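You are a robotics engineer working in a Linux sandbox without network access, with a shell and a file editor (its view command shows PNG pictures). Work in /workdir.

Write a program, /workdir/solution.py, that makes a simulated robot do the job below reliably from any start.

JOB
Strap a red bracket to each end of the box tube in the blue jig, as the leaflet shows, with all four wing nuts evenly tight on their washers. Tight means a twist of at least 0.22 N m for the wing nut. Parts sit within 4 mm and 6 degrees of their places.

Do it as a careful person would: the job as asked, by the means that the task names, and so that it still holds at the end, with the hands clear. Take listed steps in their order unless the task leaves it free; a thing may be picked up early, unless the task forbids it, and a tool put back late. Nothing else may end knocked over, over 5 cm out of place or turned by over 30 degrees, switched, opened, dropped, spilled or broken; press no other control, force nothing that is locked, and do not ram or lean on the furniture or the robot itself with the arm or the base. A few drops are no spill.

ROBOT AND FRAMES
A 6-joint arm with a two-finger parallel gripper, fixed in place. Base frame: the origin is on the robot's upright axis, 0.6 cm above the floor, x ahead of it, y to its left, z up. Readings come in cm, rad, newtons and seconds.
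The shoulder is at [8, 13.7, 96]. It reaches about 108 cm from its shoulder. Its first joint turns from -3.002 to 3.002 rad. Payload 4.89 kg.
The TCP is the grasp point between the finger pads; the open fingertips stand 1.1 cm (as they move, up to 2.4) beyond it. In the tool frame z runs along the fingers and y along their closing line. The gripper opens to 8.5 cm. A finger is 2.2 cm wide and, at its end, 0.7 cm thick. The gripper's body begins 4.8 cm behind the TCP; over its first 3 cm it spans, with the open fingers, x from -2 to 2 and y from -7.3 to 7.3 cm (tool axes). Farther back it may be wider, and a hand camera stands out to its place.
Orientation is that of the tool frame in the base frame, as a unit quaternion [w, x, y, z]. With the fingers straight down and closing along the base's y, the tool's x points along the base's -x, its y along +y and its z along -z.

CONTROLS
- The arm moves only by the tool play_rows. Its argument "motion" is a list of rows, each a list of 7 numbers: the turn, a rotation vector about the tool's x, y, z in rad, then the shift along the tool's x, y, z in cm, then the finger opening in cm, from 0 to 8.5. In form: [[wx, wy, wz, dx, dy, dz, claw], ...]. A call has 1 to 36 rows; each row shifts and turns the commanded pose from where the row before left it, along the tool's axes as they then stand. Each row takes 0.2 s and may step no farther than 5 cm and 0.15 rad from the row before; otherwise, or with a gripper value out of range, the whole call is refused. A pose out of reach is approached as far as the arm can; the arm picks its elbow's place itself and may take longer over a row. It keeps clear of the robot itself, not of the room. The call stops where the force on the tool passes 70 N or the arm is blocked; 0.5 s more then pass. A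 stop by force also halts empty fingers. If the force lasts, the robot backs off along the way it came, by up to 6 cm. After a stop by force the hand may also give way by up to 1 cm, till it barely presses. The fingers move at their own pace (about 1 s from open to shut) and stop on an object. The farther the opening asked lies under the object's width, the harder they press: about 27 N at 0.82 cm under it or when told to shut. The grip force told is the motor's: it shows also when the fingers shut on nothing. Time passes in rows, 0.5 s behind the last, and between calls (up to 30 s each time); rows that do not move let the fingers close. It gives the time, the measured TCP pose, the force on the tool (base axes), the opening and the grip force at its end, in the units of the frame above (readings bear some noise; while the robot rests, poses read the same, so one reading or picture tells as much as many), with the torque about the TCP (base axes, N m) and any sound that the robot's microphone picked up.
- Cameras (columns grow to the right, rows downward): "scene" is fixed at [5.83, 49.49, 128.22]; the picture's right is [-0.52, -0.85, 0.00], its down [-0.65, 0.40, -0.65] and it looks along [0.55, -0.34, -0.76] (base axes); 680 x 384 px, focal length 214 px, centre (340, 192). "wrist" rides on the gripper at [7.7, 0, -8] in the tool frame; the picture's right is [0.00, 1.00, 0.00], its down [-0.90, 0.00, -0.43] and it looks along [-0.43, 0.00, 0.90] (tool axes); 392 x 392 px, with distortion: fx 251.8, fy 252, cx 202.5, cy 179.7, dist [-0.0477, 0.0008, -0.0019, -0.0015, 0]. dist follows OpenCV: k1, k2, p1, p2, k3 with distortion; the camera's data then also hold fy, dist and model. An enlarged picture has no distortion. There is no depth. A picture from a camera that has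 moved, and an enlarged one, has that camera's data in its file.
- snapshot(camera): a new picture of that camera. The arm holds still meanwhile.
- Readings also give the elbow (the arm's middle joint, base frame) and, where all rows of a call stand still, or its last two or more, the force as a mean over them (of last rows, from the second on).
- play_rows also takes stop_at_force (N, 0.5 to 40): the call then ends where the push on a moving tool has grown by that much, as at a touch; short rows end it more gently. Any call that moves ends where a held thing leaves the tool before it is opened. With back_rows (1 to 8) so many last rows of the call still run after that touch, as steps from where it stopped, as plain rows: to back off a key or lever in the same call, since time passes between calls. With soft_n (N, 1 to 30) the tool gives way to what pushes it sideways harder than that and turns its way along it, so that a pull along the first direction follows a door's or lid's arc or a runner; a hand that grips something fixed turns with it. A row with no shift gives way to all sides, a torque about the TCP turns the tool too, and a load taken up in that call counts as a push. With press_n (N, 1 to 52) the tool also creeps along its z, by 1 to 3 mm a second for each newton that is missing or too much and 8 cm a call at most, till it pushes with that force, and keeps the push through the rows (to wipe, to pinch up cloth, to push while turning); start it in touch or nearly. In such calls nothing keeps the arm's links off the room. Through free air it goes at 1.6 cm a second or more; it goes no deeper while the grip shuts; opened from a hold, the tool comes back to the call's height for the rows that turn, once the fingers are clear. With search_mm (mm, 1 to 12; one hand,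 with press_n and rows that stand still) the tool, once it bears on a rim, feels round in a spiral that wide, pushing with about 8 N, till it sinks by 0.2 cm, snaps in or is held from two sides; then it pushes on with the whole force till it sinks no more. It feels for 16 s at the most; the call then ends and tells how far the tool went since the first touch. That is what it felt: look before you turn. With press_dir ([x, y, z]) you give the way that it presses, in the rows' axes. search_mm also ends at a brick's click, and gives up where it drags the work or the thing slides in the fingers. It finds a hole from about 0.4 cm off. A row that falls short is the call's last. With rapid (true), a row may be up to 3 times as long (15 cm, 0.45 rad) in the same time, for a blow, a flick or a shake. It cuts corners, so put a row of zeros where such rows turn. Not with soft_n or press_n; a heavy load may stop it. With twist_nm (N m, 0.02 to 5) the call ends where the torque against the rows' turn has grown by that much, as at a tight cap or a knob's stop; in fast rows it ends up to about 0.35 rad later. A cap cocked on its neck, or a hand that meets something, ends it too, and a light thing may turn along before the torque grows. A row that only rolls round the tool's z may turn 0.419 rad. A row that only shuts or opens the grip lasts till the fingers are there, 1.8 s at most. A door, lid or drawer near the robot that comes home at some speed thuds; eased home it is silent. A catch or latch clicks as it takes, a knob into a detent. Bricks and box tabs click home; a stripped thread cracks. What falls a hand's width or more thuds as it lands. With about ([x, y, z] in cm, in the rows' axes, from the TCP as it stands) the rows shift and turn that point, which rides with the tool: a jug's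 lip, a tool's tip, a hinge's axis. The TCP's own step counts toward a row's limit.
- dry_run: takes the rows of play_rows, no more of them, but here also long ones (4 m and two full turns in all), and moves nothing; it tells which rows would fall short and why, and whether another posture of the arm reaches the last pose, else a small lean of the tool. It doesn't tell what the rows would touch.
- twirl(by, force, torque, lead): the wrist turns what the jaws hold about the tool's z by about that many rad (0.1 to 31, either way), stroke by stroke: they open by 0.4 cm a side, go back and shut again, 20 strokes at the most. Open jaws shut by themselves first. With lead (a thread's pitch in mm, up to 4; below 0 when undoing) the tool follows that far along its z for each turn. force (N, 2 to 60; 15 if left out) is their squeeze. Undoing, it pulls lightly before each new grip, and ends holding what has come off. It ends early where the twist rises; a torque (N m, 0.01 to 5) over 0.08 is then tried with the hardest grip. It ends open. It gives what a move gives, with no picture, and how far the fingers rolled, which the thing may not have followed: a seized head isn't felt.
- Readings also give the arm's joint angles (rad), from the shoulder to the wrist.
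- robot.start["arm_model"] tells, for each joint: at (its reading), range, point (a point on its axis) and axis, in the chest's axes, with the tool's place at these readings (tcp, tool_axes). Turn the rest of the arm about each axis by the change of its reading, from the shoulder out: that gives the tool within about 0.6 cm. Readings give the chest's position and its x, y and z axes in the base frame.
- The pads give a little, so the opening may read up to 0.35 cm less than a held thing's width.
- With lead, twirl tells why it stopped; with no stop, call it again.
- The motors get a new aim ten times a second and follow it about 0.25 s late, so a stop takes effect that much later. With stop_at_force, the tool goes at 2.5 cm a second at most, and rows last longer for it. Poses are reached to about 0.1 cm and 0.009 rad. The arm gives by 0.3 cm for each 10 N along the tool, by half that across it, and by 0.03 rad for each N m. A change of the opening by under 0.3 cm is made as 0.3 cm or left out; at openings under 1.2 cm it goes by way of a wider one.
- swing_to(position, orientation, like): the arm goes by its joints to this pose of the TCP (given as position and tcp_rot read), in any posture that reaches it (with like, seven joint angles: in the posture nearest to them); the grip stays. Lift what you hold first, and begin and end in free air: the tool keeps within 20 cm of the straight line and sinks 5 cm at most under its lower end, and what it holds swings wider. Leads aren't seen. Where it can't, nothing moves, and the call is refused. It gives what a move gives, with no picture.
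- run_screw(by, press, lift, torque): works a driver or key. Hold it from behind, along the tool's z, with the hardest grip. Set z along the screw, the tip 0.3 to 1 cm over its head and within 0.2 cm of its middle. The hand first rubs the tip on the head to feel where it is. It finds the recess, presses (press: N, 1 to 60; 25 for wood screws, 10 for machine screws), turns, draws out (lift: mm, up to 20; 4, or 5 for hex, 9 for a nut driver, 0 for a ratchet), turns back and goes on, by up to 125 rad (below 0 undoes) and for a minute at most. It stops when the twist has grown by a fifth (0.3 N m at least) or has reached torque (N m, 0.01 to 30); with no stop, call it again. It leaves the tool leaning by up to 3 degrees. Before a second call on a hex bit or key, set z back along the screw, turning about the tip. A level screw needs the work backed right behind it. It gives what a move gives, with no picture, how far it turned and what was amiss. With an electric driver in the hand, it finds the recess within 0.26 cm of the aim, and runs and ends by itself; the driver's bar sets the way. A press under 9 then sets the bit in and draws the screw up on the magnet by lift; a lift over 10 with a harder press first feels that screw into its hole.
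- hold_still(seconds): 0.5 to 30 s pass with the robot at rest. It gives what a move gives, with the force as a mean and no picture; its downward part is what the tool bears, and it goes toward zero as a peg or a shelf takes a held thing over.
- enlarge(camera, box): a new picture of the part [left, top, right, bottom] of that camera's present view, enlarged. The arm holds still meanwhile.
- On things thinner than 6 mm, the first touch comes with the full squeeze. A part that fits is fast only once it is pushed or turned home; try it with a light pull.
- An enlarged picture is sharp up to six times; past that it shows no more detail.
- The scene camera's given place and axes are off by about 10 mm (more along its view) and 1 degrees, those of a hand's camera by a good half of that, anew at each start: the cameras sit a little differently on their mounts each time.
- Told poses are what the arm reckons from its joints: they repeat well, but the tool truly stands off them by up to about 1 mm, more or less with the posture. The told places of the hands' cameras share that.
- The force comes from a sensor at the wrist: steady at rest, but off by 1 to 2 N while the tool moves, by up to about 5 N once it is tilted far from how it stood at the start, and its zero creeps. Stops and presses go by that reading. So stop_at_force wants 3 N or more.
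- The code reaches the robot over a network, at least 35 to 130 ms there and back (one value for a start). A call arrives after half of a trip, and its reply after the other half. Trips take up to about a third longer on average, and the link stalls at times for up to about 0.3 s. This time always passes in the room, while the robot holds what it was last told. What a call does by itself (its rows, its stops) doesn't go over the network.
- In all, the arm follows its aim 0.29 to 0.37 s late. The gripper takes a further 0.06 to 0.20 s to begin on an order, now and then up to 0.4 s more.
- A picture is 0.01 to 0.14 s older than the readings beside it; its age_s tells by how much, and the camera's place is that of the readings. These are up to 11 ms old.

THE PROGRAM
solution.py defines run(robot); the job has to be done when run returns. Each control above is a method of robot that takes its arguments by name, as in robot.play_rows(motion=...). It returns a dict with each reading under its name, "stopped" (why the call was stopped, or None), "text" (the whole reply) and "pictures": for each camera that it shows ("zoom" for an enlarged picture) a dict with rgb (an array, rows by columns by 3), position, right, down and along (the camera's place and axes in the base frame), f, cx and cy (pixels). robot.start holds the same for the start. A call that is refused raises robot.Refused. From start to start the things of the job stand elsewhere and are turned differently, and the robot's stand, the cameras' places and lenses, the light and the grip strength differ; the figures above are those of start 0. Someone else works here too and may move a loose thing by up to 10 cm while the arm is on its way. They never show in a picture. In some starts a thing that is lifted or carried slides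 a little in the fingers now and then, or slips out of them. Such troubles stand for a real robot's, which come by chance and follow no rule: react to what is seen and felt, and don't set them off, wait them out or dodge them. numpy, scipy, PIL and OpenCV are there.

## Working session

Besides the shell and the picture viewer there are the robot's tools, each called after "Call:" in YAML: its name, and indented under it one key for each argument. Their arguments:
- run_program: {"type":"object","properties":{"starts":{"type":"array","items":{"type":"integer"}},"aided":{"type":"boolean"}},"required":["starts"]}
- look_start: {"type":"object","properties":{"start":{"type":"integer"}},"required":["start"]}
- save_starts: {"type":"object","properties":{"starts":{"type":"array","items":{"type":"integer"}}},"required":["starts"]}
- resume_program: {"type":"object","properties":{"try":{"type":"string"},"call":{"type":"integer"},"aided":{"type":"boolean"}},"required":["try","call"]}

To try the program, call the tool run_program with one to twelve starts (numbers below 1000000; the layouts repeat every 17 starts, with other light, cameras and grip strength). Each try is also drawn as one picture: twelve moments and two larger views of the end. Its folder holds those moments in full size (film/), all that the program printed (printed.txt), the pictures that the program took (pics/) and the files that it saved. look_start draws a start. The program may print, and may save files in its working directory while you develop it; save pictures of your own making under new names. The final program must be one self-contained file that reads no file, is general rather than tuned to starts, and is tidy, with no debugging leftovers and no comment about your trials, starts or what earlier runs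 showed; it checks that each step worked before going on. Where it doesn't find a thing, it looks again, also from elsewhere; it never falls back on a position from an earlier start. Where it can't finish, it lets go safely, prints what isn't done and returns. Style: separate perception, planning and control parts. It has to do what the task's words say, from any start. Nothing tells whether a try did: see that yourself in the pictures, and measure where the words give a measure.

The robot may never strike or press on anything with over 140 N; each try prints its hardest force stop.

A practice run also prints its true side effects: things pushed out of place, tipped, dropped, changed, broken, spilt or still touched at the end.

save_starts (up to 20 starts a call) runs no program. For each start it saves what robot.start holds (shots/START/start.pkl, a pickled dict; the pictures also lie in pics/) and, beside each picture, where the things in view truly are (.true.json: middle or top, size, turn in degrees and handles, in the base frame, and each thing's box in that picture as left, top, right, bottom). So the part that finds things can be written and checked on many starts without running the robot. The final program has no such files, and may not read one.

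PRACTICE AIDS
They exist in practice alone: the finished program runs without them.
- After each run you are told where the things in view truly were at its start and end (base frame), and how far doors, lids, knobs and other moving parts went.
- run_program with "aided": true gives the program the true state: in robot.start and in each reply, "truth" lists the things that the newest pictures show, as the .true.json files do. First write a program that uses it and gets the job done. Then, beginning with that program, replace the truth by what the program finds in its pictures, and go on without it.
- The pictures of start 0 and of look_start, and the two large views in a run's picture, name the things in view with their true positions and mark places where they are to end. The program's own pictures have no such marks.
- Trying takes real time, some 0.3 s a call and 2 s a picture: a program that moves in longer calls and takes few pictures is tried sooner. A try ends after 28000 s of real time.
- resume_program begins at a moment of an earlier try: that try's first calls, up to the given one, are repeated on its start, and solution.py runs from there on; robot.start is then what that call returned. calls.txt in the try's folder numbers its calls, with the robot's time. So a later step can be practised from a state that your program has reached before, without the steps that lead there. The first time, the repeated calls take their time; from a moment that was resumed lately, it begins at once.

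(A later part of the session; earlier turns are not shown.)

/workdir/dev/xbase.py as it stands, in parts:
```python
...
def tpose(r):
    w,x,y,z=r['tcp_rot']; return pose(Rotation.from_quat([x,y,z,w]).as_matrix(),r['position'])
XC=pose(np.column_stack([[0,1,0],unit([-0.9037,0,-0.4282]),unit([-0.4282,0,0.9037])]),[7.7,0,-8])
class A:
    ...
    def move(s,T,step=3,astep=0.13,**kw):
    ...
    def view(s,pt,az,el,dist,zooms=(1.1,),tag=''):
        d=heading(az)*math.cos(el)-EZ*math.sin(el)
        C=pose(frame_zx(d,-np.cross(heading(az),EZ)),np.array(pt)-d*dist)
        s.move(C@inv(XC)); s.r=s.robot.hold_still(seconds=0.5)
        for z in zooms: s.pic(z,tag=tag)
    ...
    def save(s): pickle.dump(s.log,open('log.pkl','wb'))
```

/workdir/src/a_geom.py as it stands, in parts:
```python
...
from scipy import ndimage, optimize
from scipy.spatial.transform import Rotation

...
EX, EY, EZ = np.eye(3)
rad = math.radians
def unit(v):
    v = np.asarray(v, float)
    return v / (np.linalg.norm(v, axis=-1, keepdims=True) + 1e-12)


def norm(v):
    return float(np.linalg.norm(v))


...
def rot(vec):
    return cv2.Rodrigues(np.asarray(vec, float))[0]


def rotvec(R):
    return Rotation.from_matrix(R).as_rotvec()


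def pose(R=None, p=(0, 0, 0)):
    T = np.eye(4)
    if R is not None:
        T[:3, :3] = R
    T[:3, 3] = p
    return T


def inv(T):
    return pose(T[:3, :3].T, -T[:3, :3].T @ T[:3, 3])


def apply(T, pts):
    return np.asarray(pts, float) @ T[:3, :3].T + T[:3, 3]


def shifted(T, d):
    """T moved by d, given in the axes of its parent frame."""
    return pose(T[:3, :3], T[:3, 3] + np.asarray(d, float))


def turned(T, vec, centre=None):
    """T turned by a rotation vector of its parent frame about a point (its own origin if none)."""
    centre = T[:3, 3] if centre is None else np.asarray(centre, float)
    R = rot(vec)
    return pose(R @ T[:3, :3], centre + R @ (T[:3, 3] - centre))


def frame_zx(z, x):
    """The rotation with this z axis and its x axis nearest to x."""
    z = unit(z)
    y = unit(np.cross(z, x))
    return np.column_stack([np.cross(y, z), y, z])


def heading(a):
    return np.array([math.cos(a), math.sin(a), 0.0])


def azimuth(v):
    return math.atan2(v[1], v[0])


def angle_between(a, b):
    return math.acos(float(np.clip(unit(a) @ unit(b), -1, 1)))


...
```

View /workdir/v/a.png

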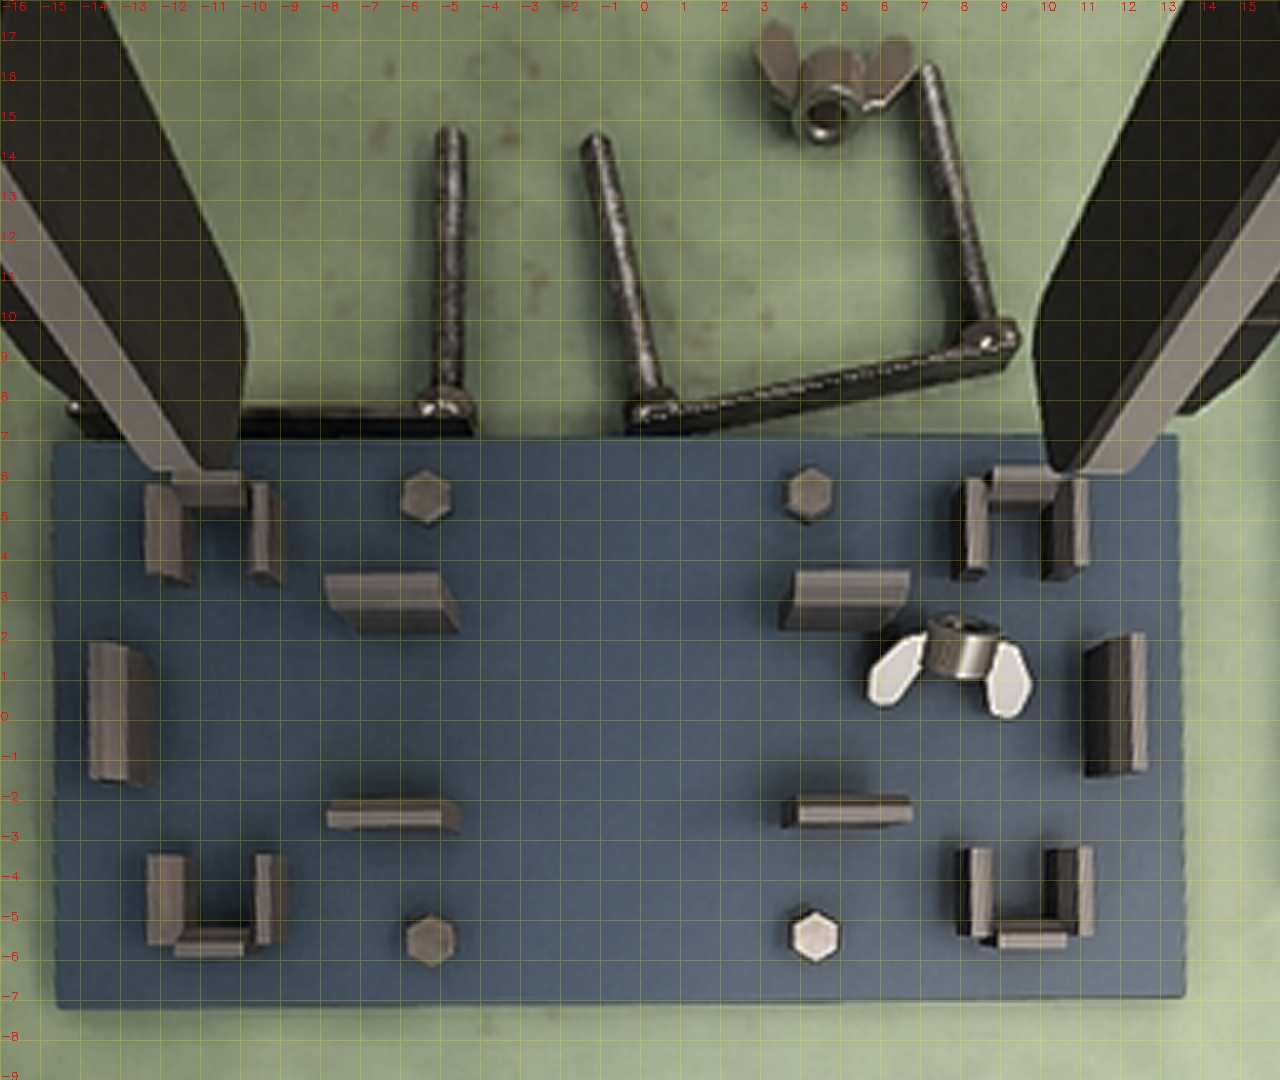

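```bash
cd /workdir; sed -i 's/^from scipy.spatial.transform import Rotation/from scipy.spatial import ConvexHull\nfrom scipy.spatial.transform import Rotation/' src/a_geom.py
cat > src/b_shape.py <<'E'
def block(xs, ys, zs):
    """Corners of a box with these ranges."""
    return np.array(list(itertools.product(xs, ys, zs)), float)


def lathe(profile, at=(0, 0), sides=32, phase=0.0):
    """Corners of an upright round or many-sided body with a profile of (radius, z)."""
    a = phase + np.arange(sides) * 2 * math.pi / sides
    return np.array([[at[0] + r * math.cos(t), at[1] + r * math.sin(t), z] for r, z in profile for t in a])


def mirrored(corners, axes):
    """A piece and its mirror images across the named axes."""
    signs = [(1, -1) if name in axes else (1,) for name in "xyz"]
    return [corners * s for s in itertools.product(*signs)]


class Boxes:
    """A set of oriented boxes: middles, axes (as columns) and half sizes."""

    def __init__(self, middle, axes, half):
        self.middle, self.axes, self.half = middle, axes, half

    @staticmethod
    def around(pieces):
        low = np.array([p.min(0) for p in pieces]).reshape(-1, 3)
        high = np.array([p.max(0) for p in pieces]).reshape(-1, 3)
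        return Boxes((low + high) / 2, np.tile(np.eye(3), (len(low), 1, 1)), (high - low) / 2)

    @staticmethod
    def join(sets):
        sets = [Boxes.around([]), *sets]
        return Boxes(*(np.concatenate([getattr(s, k) for s in sets]) for k in ("middle", "axes", "half")))

    def at(self, T):
        return Boxes(apply(T, self.middle), T[:3, :3] @ self.axes, self.half)

    def grown(self, by):
        return Boxes(self.middle, self.axes, self.half + by)

    def extent(self):
        return np.einsum("nij,nj->ni", np.abs(self.axes), self.half)

    def lowest(self):
        return float((self.middle - self.extent())[:, 2].min())

    def distance(self, points):
        """From each point to the nearest box."""
        local = np.einsum("pni,nij->pnj", np.reshape(points, (-1, 1, 3)) - self.middle, self.axes)
        return np.linalg.norm(np.maximum(np.abs(local) - self.half, 0), axis=2).min(1, initial=1e3)

    def clearance(self, other, most=2.0):
        """The least gap to another set by separating axes: negative for an overlap, capped at most."""
        apart = np.abs(self.middle[:, None] - other.middle) - self.extent()[:, None] - other.extent()
        i, j = np.nonzero(apart.max(2) < most)
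        if not len(i):
            return most
        A, B = self.axes[i], other.axes[j]
        a, b = A.transpose(0, 2, 1), B.transpose(0, 2, 1)
        across = np.cross(a[:, :, None], b[:, None]).reshape(-1, 9, 3) + 1e-7 * a[:, :1]
        lines = unit(np.concatenate([a, b, across], 1) * 1e3)
        gaps = (np.abs(lines @ (other.middle[j] - self.middle[i])[:, :, None])
                - np.abs(lines @ A) @ self.half[i][:, :, None] - np.abs(lines @ B) @ other.half[j][:, :, None])
        return min(most, float(gaps.max(1).min()))

    def entry(self, eye, points):
        """Where each ray from eye to a point first enters a box, as a share of its length (inf if never)."""
        start = np.einsum("ni,nij->nj", eye - self.middle, self.axes)
        way = ((points - eye) @ self.axes).transpose(1, 0, 2) + 1e-9
        a, b = (-self.half - start) / way, (self.half - start) / way
        near, far = np.minimum(a, b).max(2), np.maximum(a, b).min(2)
        return np.where((near < far) & (near > 0), near, np.inf).min(1, initial=np.inf)


class Shape:
    """A rigid thing made of convex pieces, with points along its edges for matching to pictures.

    rings are the rims of holes: (middle, normal, radius). step is the spacing of the edge points.
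    """

    def __init__(self, pieces, step, rings=(), boxes=None):
        self.corners = np.concatenate(pieces)
        self.boxes = Boxes.around(boxes or pieces)
        self.middle = (self.corners.min(0) + self.corners.max(0)) / 2
        self.radius = float(np.linalg.norm(self.corners - self.middle, axis=1).max())
        faces, rows = [], []
        for piece in pieces:
            hull = ConvexHull(piece)
            faces.append(np.unique(hull.equations.round(6), axis=0))
            rows += self._edge_points(hull, step)
        for middle, normal, radius in rings:
            R = frame_zx(normal, (1, 0.1, 0.01))
            for a in np.linspace(0, 2 * math.pi, max(10, int(2 * math.pi * radius / step)), endpoint=False):
                rows.append((middle + radius * R @ heading(a), R @ heading(a + math.pi / 2), normal, normal, (1, 1, 0)))
        self.faces = np.concatenate(faces)
        self.first_face = np.cumsum([0] + [len(f) for f in faces[:-1]])
        rows = np.array(rows, float)
        p, n1, n2 = rows[:, 0], rows[:, 2], rows[:, 3]
        seam = (self._inside(p + 0.02 * (n2 - n1)) | self._inside(p + 0.02 * (n1 - n2)))
        seam &= ~self._inside(p + 0.02 * (n1 + n2)) & (np.abs((n1 * n2).sum(1)) < 0.01)
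        rows = rows[~seam & ~self._inside(p)]
        self.points, self.tangents, self.side1, self.side2 = (rows[:, k] for k in range(4))
        self.sharp, self.weight = rows[:, 4, 0] > 0, rows[:, 4, 1]

    @staticmethod
    def _edge_points(hull, step):
        rows = []
        for i, j in ((i, j) for i, near in enumerate(hull.neighbors) for j in near if j > i):
            n1, n2 = hull.equations[i, :3], hull.equations[j, :3]
            if n1 @ n2 < 0.9999:
                a, b = hull.points[np.intersect1d(hull.simplices[i], hull.simplices[j])]
                n = max(1, round(norm(b - a) / step))
                kind = (n1 @ n2 < 0.8, min(1.0, norm(b - a) / step), 0)
                rows += [(a + (k + 0.5) / n * (b - a), unit(b - a), n1, n2, kind) for k in range(n)]
        return rows

    def _inside(self, points):
        depth = points @ self.faces[:, :3].T + self.faces[:, 3]
        return (np.maximum.reduceat(depth, self.first_face, axis=1) < -0.005).any(1)

    def hides(self, eye, points):
        """Which points the thing hides from the eye; both are in its own frame."""
        depth = points @ self.faces[:, :3].T + self.faces[:, 3] + 0.01
        rate = (eye - points) @ self.faces[:, :3].T + 1e-12
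        t = -depth / rate
        enter = np.maximum.reduceat(np.where(rate < 0, t, 0), self.first_face, axis=1)
        leave = np.minimum.reduceat(np.where(rate > 0, t, 1), self.first_face, axis=1)
        return (np.maximum(enter, 0) < np.minimum(leave, 1)).any(1)

    def edges_seen(self, eye):
        """The edge points that show from an eye in the thing's frame, and their weights (outlines count most)."""
        look = eye - self.points
        front1, front2 = (look * self.side1).sum(1) > 0, (look * self.side2).sum(1) > 0
        index = np.nonzero((front1 != front2) | (self.sharp & front1))[0]
        index = index[~self.hides(eye, self.points[index])]
        crease = (front1 & front2)[index] & ((self.side1[index] * self.side2[index]).sum(1) < 0.99)
        return index, self.weight[index] * np.where(crease, 0.5, 1.0)

    def resting(self, R, xy, floor):
        """The pose with this rotation whose middle is over xy and whose lowest corner is on the floor."""
        middle = R @ self.middle
        return pose(R, (xy[0] - middle[0], xy[1] - middle[1], floor - (self.corners @ R[2]).min()))


E
cat > src/d_fit.py <<'E'
# ======================================================================
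# Perception: pictures, and fitting the shapes to their edges
# ======================================================================

class Picture:
    """An undistorted picture with its camera's pose. hand holds the boxes of the fingers that block its view."""

    COLOUR = np.array([[1 / 3, 1 / 3, 1 / 3], [0.9, -0.9, 0], [0.45, 0.45, -0.9]], np.float32)

    def __init__(self, shot, correction=np.eye(4)):
        self.rgb = np.asarray(shot["rgb"], np.uint8)
        self.told = pose(frame_zx(shot["along"], shot["right"]), shot["position"])
        self.f, self.centre = shot["f"], np.array([shot["cx"], shot["cy"]]) - 0.5
        self.size = np.array(self.rgb.shape[1::-1])
        self.camera = self.told @ correction
        self.tool, self.hand = None, Boxes.around([])
        self._slopes = {}

    @property
    def eye(self):
        return self.camera[:3, 3]

    def project(self, points):
        local = (points - self.eye) @ self.camera[:3, :3]
        return local[..., :2] / np.maximum(local[..., 2:], 0.1) * self.f + self.centre

    def rays(self, uv):
        flat = (np.asarray(uv, float) - self.centre) / self.f
        return np.concatenate([flat, np.ones_like(flat[..., :1])], -1) @ self.camera[:3, :3].T

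    def on_level(self, uv, z):
        way = self.rays(uv)
        return self.eye + way * (z - self.eye[2]) / np.minimum(way[..., 2:], -1e-3)

    def holds(self, uv, border=3):
        return ((uv > border) & (uv < self.size - 1 - border)).all(-1)

    def pixels_per_cm(self, point):
        return self.f / max(1.0, (point - self.eye) @ self.camera[:3, 2])

    def slopes(self, blur):
        """The structure tensor (xx, xy, yy) of the colour's slope, relative to the local brightness."""
        blur = 0.8 * 1.5 ** max(0, round(math.log(blur / 0.8, 1.5)))
        if blur not in self._slopes:
            image = cv2.GaussianBlur(self.rgb.astype(np.float32) @ self.COLOUR.T, (0, 0), blur)
            gain = (blur + 0.5) / 8 / (cv2.GaussianBlur(image[..., 0], (0, 0), 5 * blur) + 20)
            gx, gy = (cv2.Sobel(image, cv2.CV_32F, *d) * gain[..., None] for d in ((1, 0), (0, 1)))
            self._slopes[blur] = np.stack([(gx * gx).sum(2), (gx * gy).sum(2), (gy * gy).sum(2)], -1)
        return self._slopes[blur]

    def edges(self, shape, T, screens=None):
        """The shape's edge points that show here: their indices, weights, pixels and normals in the picture."""
        index, weight = shape.edges_seen(apply(inv(T), self.eye))
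        points = apply(T, shape.points[index])
        uv = self.project(points)
        along = unit(self.project(points + 0.01 * shape.tangents[index] @ T[:3, :3].T) - uv)
        keep = self.holds(uv)
        for boxes in (self.hand, screens):
            if boxes is not None and keep.any():
                reach = np.linalg.norm(points[keep] - self.eye, axis=1)
                keep[keep] = boxes.entry(self.eye, points[keep]) > 1 - 0.15 / reach
        return index[keep], weight[keep], uv[keep], along[keep, ::-1] * (1, -1)


def sample(image, uv):
    """An image's values at an array of pixels."""
    flat = np.reshape(uv, (-1, 2)).astype(np.float32)
    grid = np.concatenate([flat, np.zeros((1024 - len(flat) % 1024, 2), np.float32)]).reshape(-1, 1024, 2)
    values = cv2.remap(image, grid, None, cv2.INTER_LINEAR, borderMode=cv2.BORDER_REPLICATE)
    return values.reshape(-1, *image.shape[2:])[:len(flat)].reshape(*np.shape(uv)[:-1], *image.shape[2:])


FAINT_EDGE = 0.04


def find_edges(picture, uv, normal, reach):
    """Along each normal, the offset (pixels) of the likeliest edge within reach, and how distinct it is."""
    steps = np.linspace(-1.3, 1.3, 27) * reach
    tensor = sample(picture.slopes(reach / 6), uv[:, None] + steps[:, None] * normal[:, None])
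    nx, ny = normal[:, :1], normal[:, 1:]
    across = np.maximum(tensor[..., 0] * nx * nx + 2 * tensor[..., 1] * nx * ny + tensor[..., 2] * ny * ny, 0)
    aligned = (across / (tensor[..., 0] + tensor[..., 2] + 1e-9))[:, 1:-1] ** 3
    slope = np.sqrt(across)
    before, here, after = slope[:, :-2], slope[:, 1:-1], slope[:, 2:]
    distinct = aligned * here ** 2 / (here ** 2 + FAINT_EDGE ** 2) * ((here >= before) & (here > after))
    best = np.argmax(distinct * here ** 0.3 * np.exp(-(steps[1:-1] / reach) ** 2), axis=1)
    pick = np.arange(len(uv)), best
    fine = 0.5 * (after[pick] - before[pick]) / np.maximum(2 * here[pick] - before[pick] - after[pick], 1e-9)
    return steps[1:-1][best] + np.clip(fine, -0.5, 0.5) * (steps[1] - steps[0]), distinct[pick]


def edge_gradient(picture, points, normal):
    """Pixels along each normal for a centimetre that its point moves along each base axis."""
    local = (points - picture.eye) @ picture.camera[:3, :3]
    slope = np.column_stack([normal, -(normal * local[:, :2]).sum(1) / local[:, 2]])
    return slope * (picture.f / local[:, 2:]) @ picture.camera[:3, :3].T


FREE = (1, 1, 1, 3, 3, 3)
LEVEL = (1e-4, 1e-4, 1, 3, 3, 3)
FLAT = (1e-4, 1e-4, 1, 3, 3, 1e-3)


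def fit(shape, T, pictures, reach=(0.5, 0.3, 0.2, 0.12, 0.08, 0.05), slack=FREE, screens=None, axes=np.eye(3)):
    """Draws a pose onto the edges in some pictures. Gives the pose and the share of its edges that are there.

    reach lists how far (cm) edges are sought, round by round. slack tells how far the pose may
    turn about and shift along the axes. Each picture may slide a little, as the arm's poses are not exact.
    """
    size = 6 + 2 * len(pictures)
    state = np.zeros(size)
    stiffness = np.concatenate([slack, np.full(size - 6, 0.03 if len(pictures) > 1 else 1e-4)]) ** -2.0
    score = 0.0
    for radius in reach:
        middle = apply(T, shape.middle)
        rows, misses, weights, distincts, units = [], [], [], [], []
        for k, picture in enumerate(pictures):
            index, weight, uv, normal = picture.edges(shape, T, screens)
            scale = picture.pixels_per_cm(middle)
            pixels = max(2.0, radius * scale)
            miss, distinct = find_edges(picture, uv + scale * state[6 + 2 * k:8 + 2 * k], normal, pixels)
            points = apply(T, shape.points[index])
            slope = edge_gradient(picture, points, normal)
            row = np.zeros((len(index), size))
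            row[:, :3], row[:, 3:6] = np.cross(points - middle, slope) @ axes, slope @ axes
            row[:, 6 + 2 * k:8 + 2 * k] = scale * normal
            rows.append(row / pixels)
            misses.append(miss / pixels)
            weights.append(weight)
            distincts.append(distinct)
        J, miss, weight, distinct = map(np.concatenate, (rows, misses, weights, distincts))
        if weight.sum() < 6:
            return T, 0.0
        step = np.zeros(size)
        for width in (1.0, 0.6, 0.4, 0.3):
            w = 2 * weight * distinct / (1 + ((miss - J @ step) / width) ** 2) ** 2
            step = np.linalg.solve(J.T @ (J * w[:, None]) + np.diag(stiffness), J.T @ (w * miss) - stiffness * state)
        state += step
        T = shifted(turned(T, axes @ step[:3], middle), axes @ step[3:6])
        score = float(weight @ (distinct * np.exp(-((miss - J @ step) / 0.7) ** 2)) / weight.sum())
    return T, score


E
cat > dev/lib.py <<'E'
import pickle,sys,glob,time
for _f in sorted(glob.glob('/workdir/src/*.py')): exec(compile(open(_f).read(),_f,'exec'))
np.set_printoptions(precision=3,suppress=True,linewidth=170)
def draw(pic,items,sc=2,screens=None,label=None):
    im=cv2.resize(pic.rgb[:,:,::-1],None,fx=sc,fy=sc,interpolation=cv2.INTER_CUBIC if sc>=1 else cv2.INTER_AREA)
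    for k,(sh,T) in enumerate(items):
        i,w,uv,n=pic.edges(sh,T,screens)
        for p,m in zip((uv+.5)*sc-.5,n):
            t=np.array([m[1],-m[0]])*1.0
            cv2.line(im,tuple(((p-t)*16).round().astype(int)),tuple(((p+t)*16).round().astype(int)),[(0,255,255),(255,0,255),(0,255,0),(255,255,0)][k%4],1,cv2.LINE_AA,4)
    if label: cv2.putText(im,label,(4,14),0,0.45,(0,0,0),3); cv2.putText(im,label,(4,14),0,0.45,(255,255,255),1)
    return im
def sheet(ims,n,out='/workdir/v/a.png'):
    H=max(i.shape[0] for i in ims);W=max(i.shape[1] for i in ims)
    ims=[np.pad(i,((0,H-i.shape[0]),(0,W-i.shape[1]),(0,0))) for i in ims]
    while len(ims)%n: ims.append(ims[0]*0)
    cv2.imwrite(out,np.vstack([np.hstack(ims[i:i+n]) for i in range(0,len(ims),n)]))
def measure(build,P,obs,reach=(0.3,0.2,0.15,0.1,0.07,0.05,0.05),fixed=(),prior=0.15):
    """obs: list of [picture,T]; each picture has its own free pose. Fits the parameters in P."""
    from scipy.spatial import cKDTree
    keys=[k for k in P if k not in fixed]; P=dict(P)
    for r in reach:
        sh=build(**P); D=[]
        feat=lambda s:np.hstack([s.points,(s.side1+s.side2)*2,np.abs(s.tangents)])
        for k in keys:
            s2=build(**{**P,k:P[k]+1e-3}); d,j=cKDTree(feat(s2)).query(feat(sh))
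            dd=s2.points[j]-sh.points; dd-=sh.tangents*(dd*sh.tangents).sum(1)[:,None]; dd/=1e-3; dd[np.linalg.norm(dd,axis=1)>5]=0; D.append(dd)
        D=np.array(D); n=len(keys); N=n+6*len(obs); Js=[];ms=[];ws=[]
        for k,(pic,T) in enumerate(obs):
            i,w,uv,nr=pic.edges(sh,T); mid=apply(T,sh.middle); px=max(2,r*pic.pixels_per_cm(mid))
            m,ds=find_edges(pic,uv,nr,px); pts=apply(T,sh.points[i]); g=edge_gradient(pic,pts,nr)
            J=np.zeros((len(i),N)); J[:,:n]=np.einsum('kpi,pi->pk',D[:,i],g@T[:3,:3]); J[:,n+6*k:n+6*k+3]=np.cross(pts-mid,g); J[:,n+6*k+3:n+6*k+6]=g
            Js.append(J/px);ms.append(m/px);ws.append(w*ds)
        J,m,w0=map(np.concatenate,(Js,ms,ws)); x=np.zeros(N)
        for wd in (1,.6,.4,.3):
            w=w0/(1+((m-J@x)/wd)**2)**2; x=np.linalg.solve(J.T@(J*w[:,None])+np.diag([prior**-2*.3]*n+[1]*(N-n)),J.T@(w*m))
        for k,v in zip(keys,x): P[k]+=v
        for k,o in enumerate(obs): o[1]=shifted(turned(o[1],x[n+6*k:n+6*k+3],apply(o[1],sh.middle)),x[n+6*k+3:n+6*k+6])
    print({k:round(float(v),3) for k,v in P.items()}); return P
E
cat > dev/m_jig.py <<'E'
exec(open('/workdir/dev/lib.py').read())
def stop(face,back,span,h,ch,cw,swap=False):
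    s=np.sign(back-face)
    c=np.array([[a,b,z] for b in span for a,z in ((face,0),(back,0),(back,h),(face+s*cw,h),(face,h-ch))])
    return c[:,[1,0,2]] if swap else c
def jig(L,W,th,px,pw,t,p0,p1,ph,pch,cw,pe,pew,gx0,gx1,gy,gh,gch,ex,ew,eh,hx,hy,hr,hh):
    pcs=[block((-L,L),(-W,W),(-th,0))]
    for s in (1,-1): pcs+=mirrored(stop(px+s*pw,px+s*(pw+t),(p0,p1),ph,pch,cw),'xy')
    pcs+=mirrored(stop(pe,pe+t,(px-pew,px+pew),ph,pch,cw,True),'xy')
    pcs+=mirrored(stop(gy,gy+t,(gx0,gx1),gh,gch,cw,True),'xy')
    pcs+=mirrored(stop(ex,ex+t,(-ew,ew),eh,gch,cw),'x')
    pcs+=mirrored(lathe([(hr,0),(hr,hh)],(hx,hy),6,math.pi/2),'xy')
    return Shape(pcs,0.41)
P=dict(L=14,W=7,th=.6,px=9.6,pw=.8,t=.5,p0=3.2,p1=5.3,ph=1.3,pch=.4,cw=.25,pe=5.1,pew=.85,gx0=4,gx1=6.6,gy=2.1,gh=2.2,gch=.4,ex=11.6,ew=1.55,eh=2,hx=4.75,hy=5.4,hr=.62,hh=.45)
if __name__=='__main__':
    log=pickle.load(open('dev/log3.pkl','rb'))
    J=pose(rot(EZ*rad(-39)),[58,48.5,75.4])@pose(rot(EZ*.01),[-.55,0,0])
    sh=jig(**P); obs=[]
    for t,r,p in log[:5]:
        pic=Picture(p); T,s=fit(sh,J,[pic],(.8,.6,.4,.3,.2,.2)); print(s,T[:3,3]); obs.append([pic,T])
    P=measure(jig,P,obs,fixed=('L',)); P=measure(jig,P,obs,fixed=('L',),reach=(.15,.1,.05,.05))
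    sh=jig(**P); sheet([draw(p,[(sh,T)],2.2) for p,T in obs[3:5]],2)
E
python3 dev/m_jig.py
```

```text
0.5874646184843034 [57.618 48.741 75.624]
0.677967010518793 [57.591 48.747 75.659]
0.632286948327156 [57.315 48.904 76.078]
0.5588805941455148 [57.78  48.317 76.003]
0.7259624237922208 [57.869 48.348 76.003]
{'L': 14.0, 'W': 7.048, 'th': 0.6, 'px': 9.676, 'pw': 0.802, 't': 0.633, 'p0': 3.335, 'p1': 5.424, 'ph': 1.174, 'pch': 0.434, 'cw': 0.3, 'pe': 5.077, 'pew': 0.796, 'gx0': 3.944, 'gx1': 6.449, 'gy': 2.138, 'gh': 1.811, 'gch': 0.403, 'ex': 11.504, 'ew': 1.562, 'eh': 1.689, 'hx': 4.67, 'hy': 5.42, 'hr': 0.579, 'hh': 0.559}
{'L': 14.0, 'W': 7.049, 'th': 0.6, 'px': 9.676, 'pw': 0.802, 't': 0.633, 'p0': 3.335, 'p1': 5.424, 'ph': 1.175, 'pch': 0.433, 'cw': 0.301, 'pe': 5.077, 'pew': 0.796, 'gx0': 3.945, 'gx1': 6.45, 'gy': 2.138, 'gh': 1.807, 'gch': 0.402, 'ex': 11.504, 'ew': 1.561, 'eh': 1.689, 'hx': 4.67, 'hy': 5.42, 'hr': 0.579, 'hh': 0.56}
```

View /workdir/v/a.png

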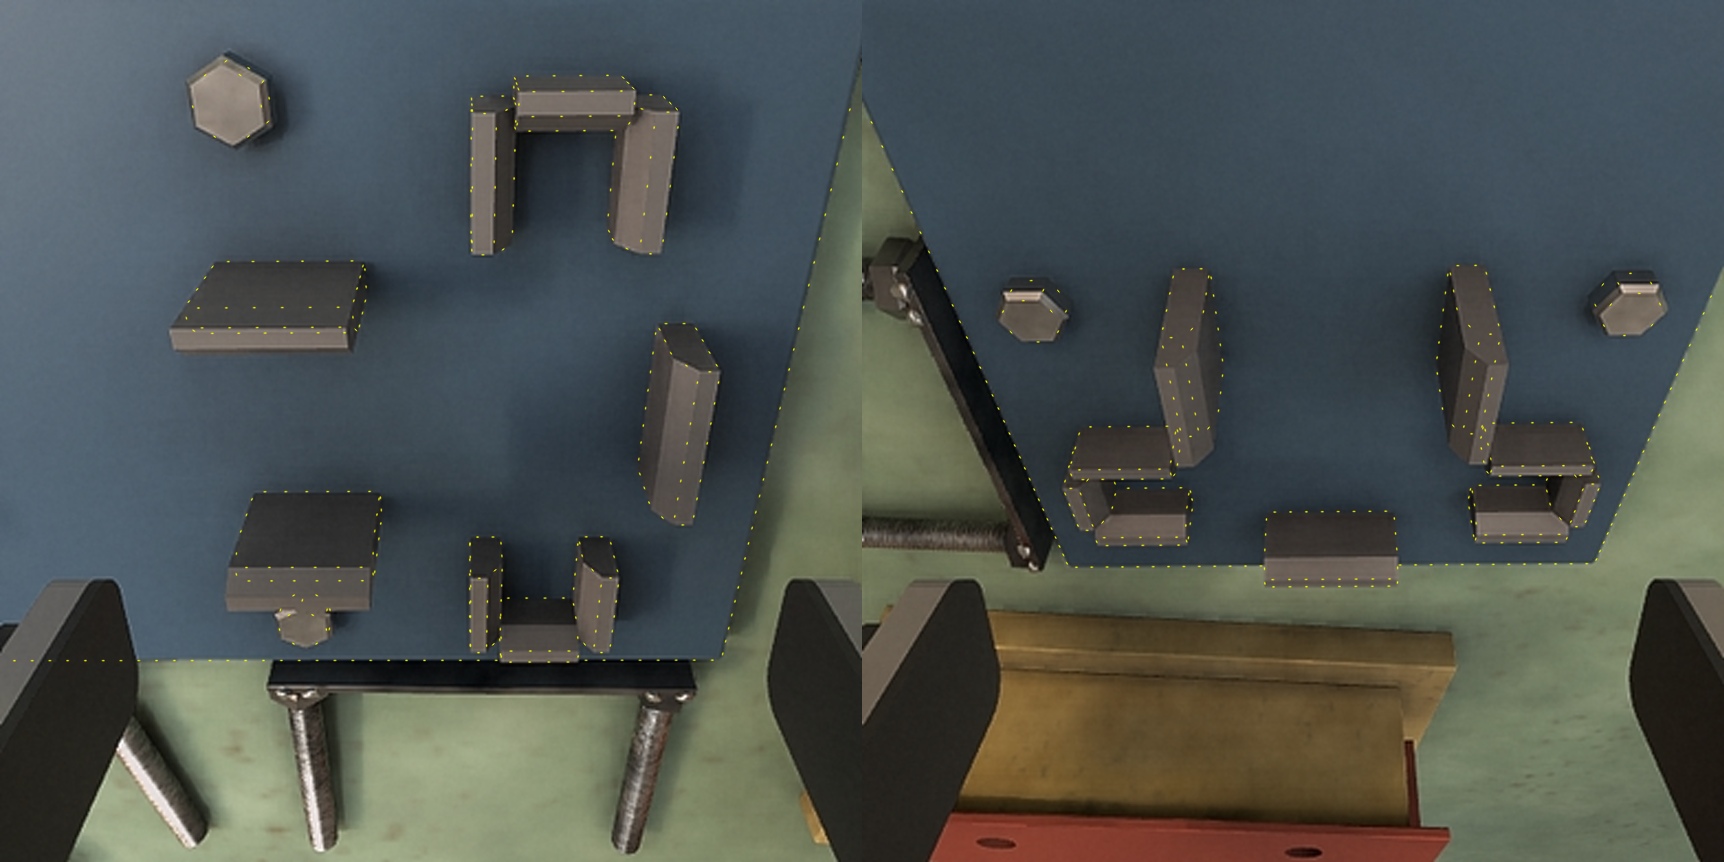

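```bash
cd /workdir; cat > src/f_kin.py <<'E'
# ======================================================================
# Planning: the arm's kinematics and the room it takes up
# ======================================================================

def fingertip(opening):
    """How far the fingertips stand beyond the TCP; they swing on an arc."""
    return math.sqrt(5.7 ** 2 - (opening / 2 - 0.55) ** 2) - 3.27


def finger_boxes(opening, sweep=None):
    """The two fingers in the tool frame; with sweep, all the room they take on the way to that opening."""
    other = opening if sweep is None else sweep
    y0, y1, z = min(opening, other) / 2, max(opening, other) / 2, max(fingertip(opening), fingertip(other))
    return Boxes.around(mirrored(block((-1.1, 1.1), (y0, y1 + 0.75), (z - 3.8, z)), "y")
                        + mirrored(block((-0.9, 0.9), (y1 + 0.7, y1 + 1.25), (z - 3.8, z - 0.6)), "y"))


def knuckle_boxes(opening):
    y, z = opening / 2, fingertip(opening)
    return Boxes.around(mirrored(block((-1.5, 1.5), (y, y + 3.2), (z - 6.0, z - 3.8)), "y")
                        + mirrored(block((-2, 2), (0.6 * y, max(6.3, y + 3.1)), (-10.5, z - 5.6)), "y")
                        + [block((-2, 2), (-3, 3), (-10.5, -4.8))])


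HAND_BODY = Boxes.join([
    Boxes.around([block((-3.8, 3.8), (-3.8, 3.8), (-19, -9.3)), block((-5.7, -3), (-1.5, 1.5), (-13.5, -8.3)),
                  block((3, 8), (-0.8, 0.8), (-14, -10))]),
    Boxes.around([block((-1.7, 1.7), (-2.3, 2.3), (-3.4, 0.2))]).at(pose(rot(EY * -0.443), (7.7, 0, -7.9)))])


class Kinematics:
    """Closed-form kinematics of the six-joint arm in its elbow-up, wrist-out posture."""

    JOINTS = [0, 1, 3, 4, 5, 6]

    def __init__(self, start):
        model = start["arm_model"]
        point = np.array(model["point"])[self.JOINTS]
        sideways = heading(model["at"][0] + math.pi / 2)
        self.base = point[0] + start["chest position"]
        self.limits = np.array(model["range"])[self.JOINTS] + (0.06, -0.06)
        self.limits[2, 0], self.limits[4] = 0.25, (0.3, 2.8)
        self.upper = norm(np.cross(point[2] - point[1], sideways))
        self.fore = norm(np.cross(point[3] - point[2], sideways))
        self.offset = (point[4] - point[0]) @ sideways
        along = np.array(model["tool_axes"])[:, 2]
        self.link = norm(np.cross(model["tcp"] - point[4], along))
        self.hand = (model["tcp"] - point[4]) @ along

    def _frames(self, q):
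        """Frames at the elbow, the wrist's first joint and the tool."""
        turn = rot(EZ * q[0])
        elbow = pose(turn @ rot(EY * (q[1] + q[2])), self.base + turn @ rot(EY * q[1]) @ EZ * self.upper)
        wrist = pose(turn @ rot(EY * (q[1] + q[2] - q[3])), apply(elbow, EZ * self.fore))
        R = wrist[:3, :3] @ rot(EX * (math.pi / 2 - q[4])) @ np.diag([-1.0, 1, -1]) @ rot(EZ * q[5])
        return elbow, wrist, pose(R, apply(wrist, (self.link, self.offset, 0)) + R[:, 2] * self.hand)

    def forward(self, q):
        return self._frames(q)[2]

    def inverse(self, T):
        """The joint angles for a tool pose, or None if it is out of easy reach."""
        z = T[:3, 2]
        centre = T[:3, 3] - self.hand * z - self.base
        radius = math.hypot(centre[0], centre[1])
        if radius < 2 * self.offset:
            return None
        swing = azimuth(centre) - math.asin(self.offset / radius)
        out, sideways = heading(swing), heading(swing + math.pi / 2)
        pitch = math.atan2(-z @ out, -z[2])
        link = out * math.cos(pitch) - EZ * math.sin(pitch)
        r, h = (centre - self.link * link) @ out, centre[2] - self.link * link[2]
        cosine = (r * r + h * h - self.upper ** 2 - self.fore ** 2) / (2 * self.upper * self.fore)
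        if abs(cosine) > 1:
            return None
        elbow = math.acos(cosine)
        shoulder = math.atan2(r, h) - math.atan2(self.fore * math.sin(elbow), self.upper + self.fore * cosine)
        roll = math.atan2(link @ T[:3, 1], -link @ T[:3, 0])
        q = np.array([swing, shoulder, elbow, shoulder + elbow - pitch, angle_between(z, sideways), roll])
        return q if ((q > self.limits[:, 0]) & (q < self.limits[:, 1])).all() else None

    def boxes(self, q):
        """The forearm and the wrist."""
        elbow, wrist, tool = self._frames(q)
        return Boxes.join([
            Boxes.around([block((-4, 4), (-4.5, 5), (0, self.fore + 4))]).at(elbow),
            Boxes.around([block((-4, 4), (-5, self.offset + 4), (-4, 4)),
                          block((-5.8, self.link), (self.offset - 4, self.offset + 4), (-4, 4))]).at(wrist),
            Boxes.around([block((-3.9, 3.9), (-3.9, 3.9), (-self.hand - 5.8, -19))]).at(tool)])


E
cat > dev/x3.py <<'E'
def run(robot):
    a=A(robot); K=Kinematics(robot.start)
    q=np.array(robot.start['joint angles'])[K.JOINTS]
    print(K.forward(q).round(3),K.inverse(a.T),q)
    yaw=rad(-39); J=pose(rot(EZ*yaw),[57.6,48.7,75.4])
    rng=np.random.default_rng(0)
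    for az,el,d,x in ((90,80,27,0),(130,60,24,0),(170,50,24,0),(200,75,22,-3),(240,75,24,0),(180,85,18,6),(120,45,20,-8),(90,40,28,0),(50,55,20,8),(10,50,24,0),(-20,75,22,0),(-60,75,24,0),(0,85,17,-7),(90,70,42,0)):
        a.view(apply(J,[x,0,0]),yaw+rad(az),rad(el),d,(1.07,),'jig'); a.pic(2,(196,150),'jig2')
    a.save()
    a.move(pose(frame_zx(-EZ,-heading(0.8)),apply(J,[0,0,10])))
    def meas():
        p=robot.enlarge(camera='wrist',box=[150,150,250,250])['pictures']['zoom']
        return pose(frame_zx(p['along'],p['right']),p['position'])
    a.rows([[0]*6+[8.5]]*3)
    for name,mk in (('one',lambda d:[d]),('one+0',lambda d:[d,0*d,0*d]),('five',lambda d:[d/5]*5),('rapid',lambda d:[d])):
      for size in (0.2,0.4,1.5):
        E=[]
        for i in range(6):
            d=unit(rng.normal(size=3))*size if i%2==0 else -d
            T0=a.T; a.rows([[0,0,0,*x,8.5] for x in mk(d)],**({'rapid':True} if name=='rapid' else {}))
            E.append((inv(T0)@a.T)[:3,3]-d)
        print(name,size,np.round(np.linalg.norm(E,axis=1),3),'cum',np.round(np.linalg.norm(np.cumsum(E,0),axis=1),3))
    C0=meas()
    for i in range(8):
        T0=a.T; a.rows([[0.003,0,0,0,0,0,8.5]]); print(rotvec(meas()[:3,:3]@C0[:3,:3].T)@a.T[:3,:3]*1000//1,a.r['position'],a.r['joint angles'])
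E
cat src/a_geom.py src/b_shape.py src/f_kin.py dev/xbase.py dev/x3.py > solution.py
```

```text
(no output)
```

Call:
run_program:
  starts: [3]
  aided: true

```text
start 3: the program ran to its end; ended at 155 s after 147 calls; force stops 0; side effects: none; picture: runs/008_start3/film.png
truly, at the start (base frame, cm): box tube middle [26.3, 80.8, 77.8], turned 124.0 degrees; black bolt strap middle [57.9, 62.0, 75.3], turned -39.0 degrees; red angle bracket middle [39.8, 70.1, 78.6], turned -135.0 degrees; large washer middle [78.9, 42.7, 77.1], turned -129.0 degrees; large washer middle [83.6, 38.9, 77.1], turned -129.0 degrees; black bolt strap middle [67.9, 54.8, 75.3], turned -27.0 degrees; red angle bracket middle [45.1, 64.8, 78.6], turned -135.0 degrees; large washer middle [82.1, 46.6, 77.1], turned -129.0 degrees; large washer middle [86.8, 42.8, 77.1], turned -129.0 degrees; wing nut middle [73.1, 20.0, 75.6], turned 92.0 degrees; wing nut middle [53.5, 35.6, 75.6], turned 19.0 degrees; wing nut middle [64.2, 44.6, 76.3], turned -45.0 degrees; wing nut middle [71.2, 57.3, 75.6], turned 134.0 degrees; batten board middle [42.1, 67.8, 77.5], turned -45.0 degrees
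truly, at the end (base frame, cm): box tube middle [26.3, 80.8, 77.8], turned 124.0 degrees; black bolt strap middle [57.9, 62.0, 75.3], turned -39.0 degrees; red angle bracket middle [39.8, 70.1, 78.6], turned -135.0 degrees; large washer middle [78.9, 42.7, 77.1], turned -129.0 degrees; large washer middle [83.6, 38.9, 77.1], turned -129.0 degrees; black bolt strap middle [67.9, 54.8, 75.3], turned -27.0 degrees; red angle bracket middle [45.1, 64.8, 78.6], turned -135.0 degrees; large washer middle [82.1, 46.6, 77.1], turned -129.0 degrees; large washer middle [86.8, 42.8, 77.1], turned -129.0 degrees; wing nut middle [53.5, 35.6, 75.6], turned 19.0 degrees; wing nut middle [64.2, 44.6, 76.3], turned -45.0 degrees; wing nut middle [71.2, 57.3, 75.6], turned 134.0 degrees; batten board middle [42.1, 67.8, 77.5], turned -45.0 degrees; peg board middle [79.7, 38.8, 76.1], turned -39.0 degrees; leaflet middle [72.7, 72.0, 89.5], turned -39.0 degrees; square picket middle [87.0, 23.8, 85.5], turned -39.0 degrees
[[ -1.      0.      0.     24.263]
 [ -0.      1.     -0.     52.088]
 [ -0.     -0.     -1.    102.357]
 [  0.      0.      0.      1.   ]] [0.98688576 0.14249003 1.72571548 1.86820551 1.57079633 0.98688576] [0.988 0.143 1.726 1.869 1.571 0.988]
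one 0.2 [0.065 0.051 0.034 0.031 0.086 0.079] cum [0.065 0.02  0.046 0.03  0.064 0.025]
one 0.4 [0.049 0.072 0.037 0.064 0.053 0.056] cum [0.049 0.028 0.043 0.025 0.043 0.014]
one 1.5 [0.087 0.098 0.094 0.109 0.045 0.026] cum [0.087 0.061 0.113 0.043 0.021 0.038]
one+0 0.2 [0.07  0.06  0.078 0.091 0.012 0.029] cum [0.07  0.024 0.091 0.024 0.03  0.03 ]
one+0 0.4 [0.036 0.028 0.057 0.069 0.038 0.059] cum [0.036 0.025 0.071 0.044 0.047 0.023]
one+0 1.5 [0.024 0.044 0.057 0.035 0.033 0.03 ] cum [0.024 0.047 0.054 0.041 0.024 0.046]
five 0.2 [0.052 0.098 0.072 0.072 0.053 0.05 ] cum [0.052 0.07  0.102 0.037 0.045 0.07 ]
five 0.4 [0.063 0.091 0.05  0.053 0.07  0.087] cum [0.063 0.032 0.063 0.072 0.093 0.036]
five 1.5 [0.066 0.082 0.038 0.04  0.07  0.064] cum [0.066 0.017 0.055 0.036 0.071 0.041]
rapid 0.2 [0.083 0.083 0.041 0.035 0.056 0.067] cum [0.083 0.037 0.061 0.041 0.042 0.038]
rapid 0.4 [0.015 0.018 0.063 0.036 0.052 0.068] cum [0.015 0.018 0.048 0.014 0.063 0.046]
rapid 1.5 [0.032 0.062 0.062 0.09  0.093 0.072] cum [0.032 0.053 0.072 0.036 0.082 0.095]
[-1.  0.  0.] [57.76, 48.73, 85.39] [0.565, 0.66, 0.0, 1.445, 2.108, 1.573, -0.23]
[ 7. -4.  0.] [57.76, 48.74, 85.4] [0.569, 0.658, 0.0, 1.45, 2.115, 1.58, -0.229]
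[ 7. -3.  0.] [57.76, 48.74, 85.4] [0.569, 0.658, 0.0, 1.45, 2.115, 1.58, -0.229]
[ 7. -3.  0.] [57.75, 48.74, 85.4] [0.569, 0.658, 0.0, 1.45, 2.115, 1.58, -0.229]
[17.  0. -1.] [57.72, 48.77, 85.38] [0.572, 0.66, 0.0, 1.447, 2.112, 1.59, -0.223]
[16.  0. -1.] [57.74, 48.76, 85.4] [0.572, 0.66, 0.0, 1.447, 2.112, 1.588, -0.225]
[16.  0. -1.] [57.74, 48.76, 85.4] [0.572, 0.66, 0.0, 1.447, 2.112, 1.588, -0.225]
[24. -4. -1.] [57.73, 48.77, 85.4] [0.574, 0.658, 0.0, 1.45, 2.121, 1.595, -0.222]
```

```bash
cd /workdir
cat > dev/m_cal.py <<'E'
__name__='x'
exec(open('/workdir/dev/m_jig.py').read())
P={'L': 14.0, 'W': 7.049, 'th': 0.6, 'px': 9.676, 'pw': 0.802, 't': 0.633, 'p0': 3.335, 'p1': 5.424, 'ph': 1.175, 'pch': 0.433, 'cw': 0.301, 'pe': 5.077, 'pew': 0.796, 'gx0': 3.945, 'gx1': 6.45, 'gy': 2.138, 'gh': 2.4, 'gch': 0.6, 'ex': 11.504, 'ew': 1.561, 'eh': 1.689, 'hx': 4.67, 'hy': 5.42, 'hr': 0.62, 'hh': 0.45}
P={k:v*.97 for k,v in P.items()}
log=pickle.load(open('runs/008_start3/log.pkl','rb'))
J=pose(rot(EZ*rad(-38.5)),[57.6,48.7,75.6])
sh=jig(**P); obs=[]
for t,r,p in log:
    pic=Picture(p); pic.r=r
    w,x,y,z=r['tcp_rot']; pic.tool=pose(Rotation.from_quat([x,y,z,w]).as_matrix(),r['position'])
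    pic.hand=Boxes.join([finger_boxes(8.5),knuckle_boxes(8.5)]).grown(.4).at(pic.tool)
    T,s=fit(sh,J if t=='jig' else obs[-1][1],[pic],(1.5,1,.8,.6,.4,.3,.2,.2) if t=='jig' else (.2,.1)); obs.append([pic,T])
    if t=='jig': print(round(s,2),T[:3,3])
P=measure(jig,P,obs,fixed=('L',),reach=(.2,.2,.15,.1,.05,.05))
sh=jig(**P)
K=Kinematics(pickle.load(open('shots/3/start.pkl','rb')))
M=[]
for pic,T in obs:
    i,w,uv,n=pic.edges(sh,T); m,d=find_edges(pic,uv,n,2.0); k=(d>.4)&(abs(m)<1)
    M.append((pic,sh.points[i][k],(uv+n*m[:,None])[k],n[k],K.inverse(pic.tool)))
def res(x,mask):
    x=x*mask; D=pose(rot(x[:3]),x[3:6]); Jp=J@pose(rot(x[6:9]),x[9:12]); out=[]
    for pic,p,uv,n,q in M:
        E=K.forward(q+np.r_[0,x[16:20],0])@inv(K.forward(q))
        C=E@pic.told@D; l=apply(inv(C)@Jp,p*(1+x[12]))
        out.append(((l[:,:2]/l[:,2:]*pic.f*(1+x[13])+pic.centre+x[14:16]-uv)*n).sum(1)*250/pic.f)
    return np.concatenate(out)
for name,extra in (('scale',[12]),('f',[12,13]),('c',[12,13,14,15]),('joints',[12,16,17,18,19]),('all',list(range(12,20)))):
    mask=np.zeros(20); mask[:12]=1; mask[extra]=1
    o=optimize.least_squares(res,np.zeros(20),args=(mask,),x_scale='jac')
    print(name,np.sqrt((o.fun**2).mean()).round(3),o.x[:12],(o.x[12:]*[1e3,1e3,1,1,1e3,1e3,1e3,1e3]*mask[12:]))
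    x=o.x*mask
    if name in('scale','joints'):
      print(np.array([ (K.forward(m[4]+np.r_[0,x[16:20],0])@inv(K.forward(m[4]))@pic.told@pose(rot(x[:3]),x[3:6])@np.r_[(inv(pic.told)@T)[:3,3]*(1+x[12]),1])[:3]-(J@np.r_[x[9:12],1])[:3] for (pic,T),m in list(zip(obs,M))[::2]]).T)
sheet([draw(p,[(sh,T)],2) for p,T in (obs[5],obs[13])],2)
E
python3 dev/m_cal.py
```

```text
0.69 [57.502 48.719 76.277]
0.7 [57.462 48.392 76.312]
0.71 [57.676 48.355 76.251]
0.77 [57.511 48.53  76.341]
0.75 [57.489 48.52  76.347]
0.77 [57.33  48.698 76.297]
0.76 [57.536 48.188 76.273]
0.66 [57.215 48.318 76.127]
0.76 [57.203 48.567 76.4  ]
0.73 [57.323 48.724 76.204]
0.77 [57.607 48.57  76.336]
0.73 [57.58  48.532 76.296]
0.78 [57.743 48.441 76.224]
0.61 [57.289 48.57  76.202]
{'L': 13.58, 'W': 6.834, 'th': 0.72, 'px': 9.381, 'pw': 0.776, 't': 0.609, 'p0': 3.229, 'p1': 5.247, 'ph': 1.146, 'pch': 0.405, 'cw': 0.296, 'pe': 4.912, 'pew': 0.782, 'gx0': 3.83, 'gx1': 6.255, 'gy': 2.08, 'gh': 2.457, 'gch': 0.392, 'ex': 11.157, 'ew': 1.512, 'eh': 1.649, 'hx': 4.536, 'hy': 5.241, 'hr': 0.567, 'hh': 0.548}
scale 0.324 [-0.006 -0.007  0.002  0.105 -0.352  0.916 -0.001  0.    -0.002  0.023 -0.141 -0.046] [-9.039  0.     0.     0.     0.     0.     0.     0.   ]
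[[-0.02  -0.012  0.001  0.    -0.028  0.012  0.004  0.011 -0.001  0.001  0.023  0.002  0.002 -0.052]
 [ 0.032 -0.012  0.021 -0.011  0.015 -0.003 -0.009  0.017 -0.003 -0.022  0.002  0.009  0.008 -0.046]
 [ 0.021  0.024  0.03   0.     0.059  0.004 -0.004 -0.001 -0.012 -0.021  0.026  0.01  -0.083  0.075]]
f 0.322 [-0.006 -0.007  0.002  0.105 -0.35   0.871 -0.001  0.    -0.002  0.023 -0.141 -0.047] [-9.375  2.743  0.     0.     0.     0.     0.     0.   ]
c 0.321 [-0.006 -0.007  0.002  0.105 -0.35   0.87  -0.001  0.    -0.002  0.023 -0.141 -0.047] [-9.383  2.772  0.075  0.044  0.     0.     0.     0.   ]
joints 0.306 [-0.006 -0.007  0.002  0.098 -0.362  0.93   0.004 -0.002 -0.002  0.091 -0.027  0.195] [-7.936  0.    -0.     0.    -3.871  0.145  1.65   0.685]
[[-0.02  -0.009 -0.002 -0.001 -0.024  0.002  0.003  0.024 -0.004 -0.001  0.021  0.006 -0.012 -0.026]
 [ 0.033 -0.016  0.009 -0.005  0.018  0.003 -0.008  0.013 -0.005 -0.008  0.     0.01   0.002 -0.041]
 [ 0.005  0.015 -0.     0.013  0.061  0.015  0.008  0.006 -0.01  -0.006  0.015  0.004 -0.089  0.052]]
all 0.305 [-0.006 -0.006  0.002  0.098 -0.358  0.9    0.002 -0.001 -0.002  0.09  -0.046  0.11 ] [-8.397  1.582  0.084  0.036 -2.258 -0.342  1.299  0.844]
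```

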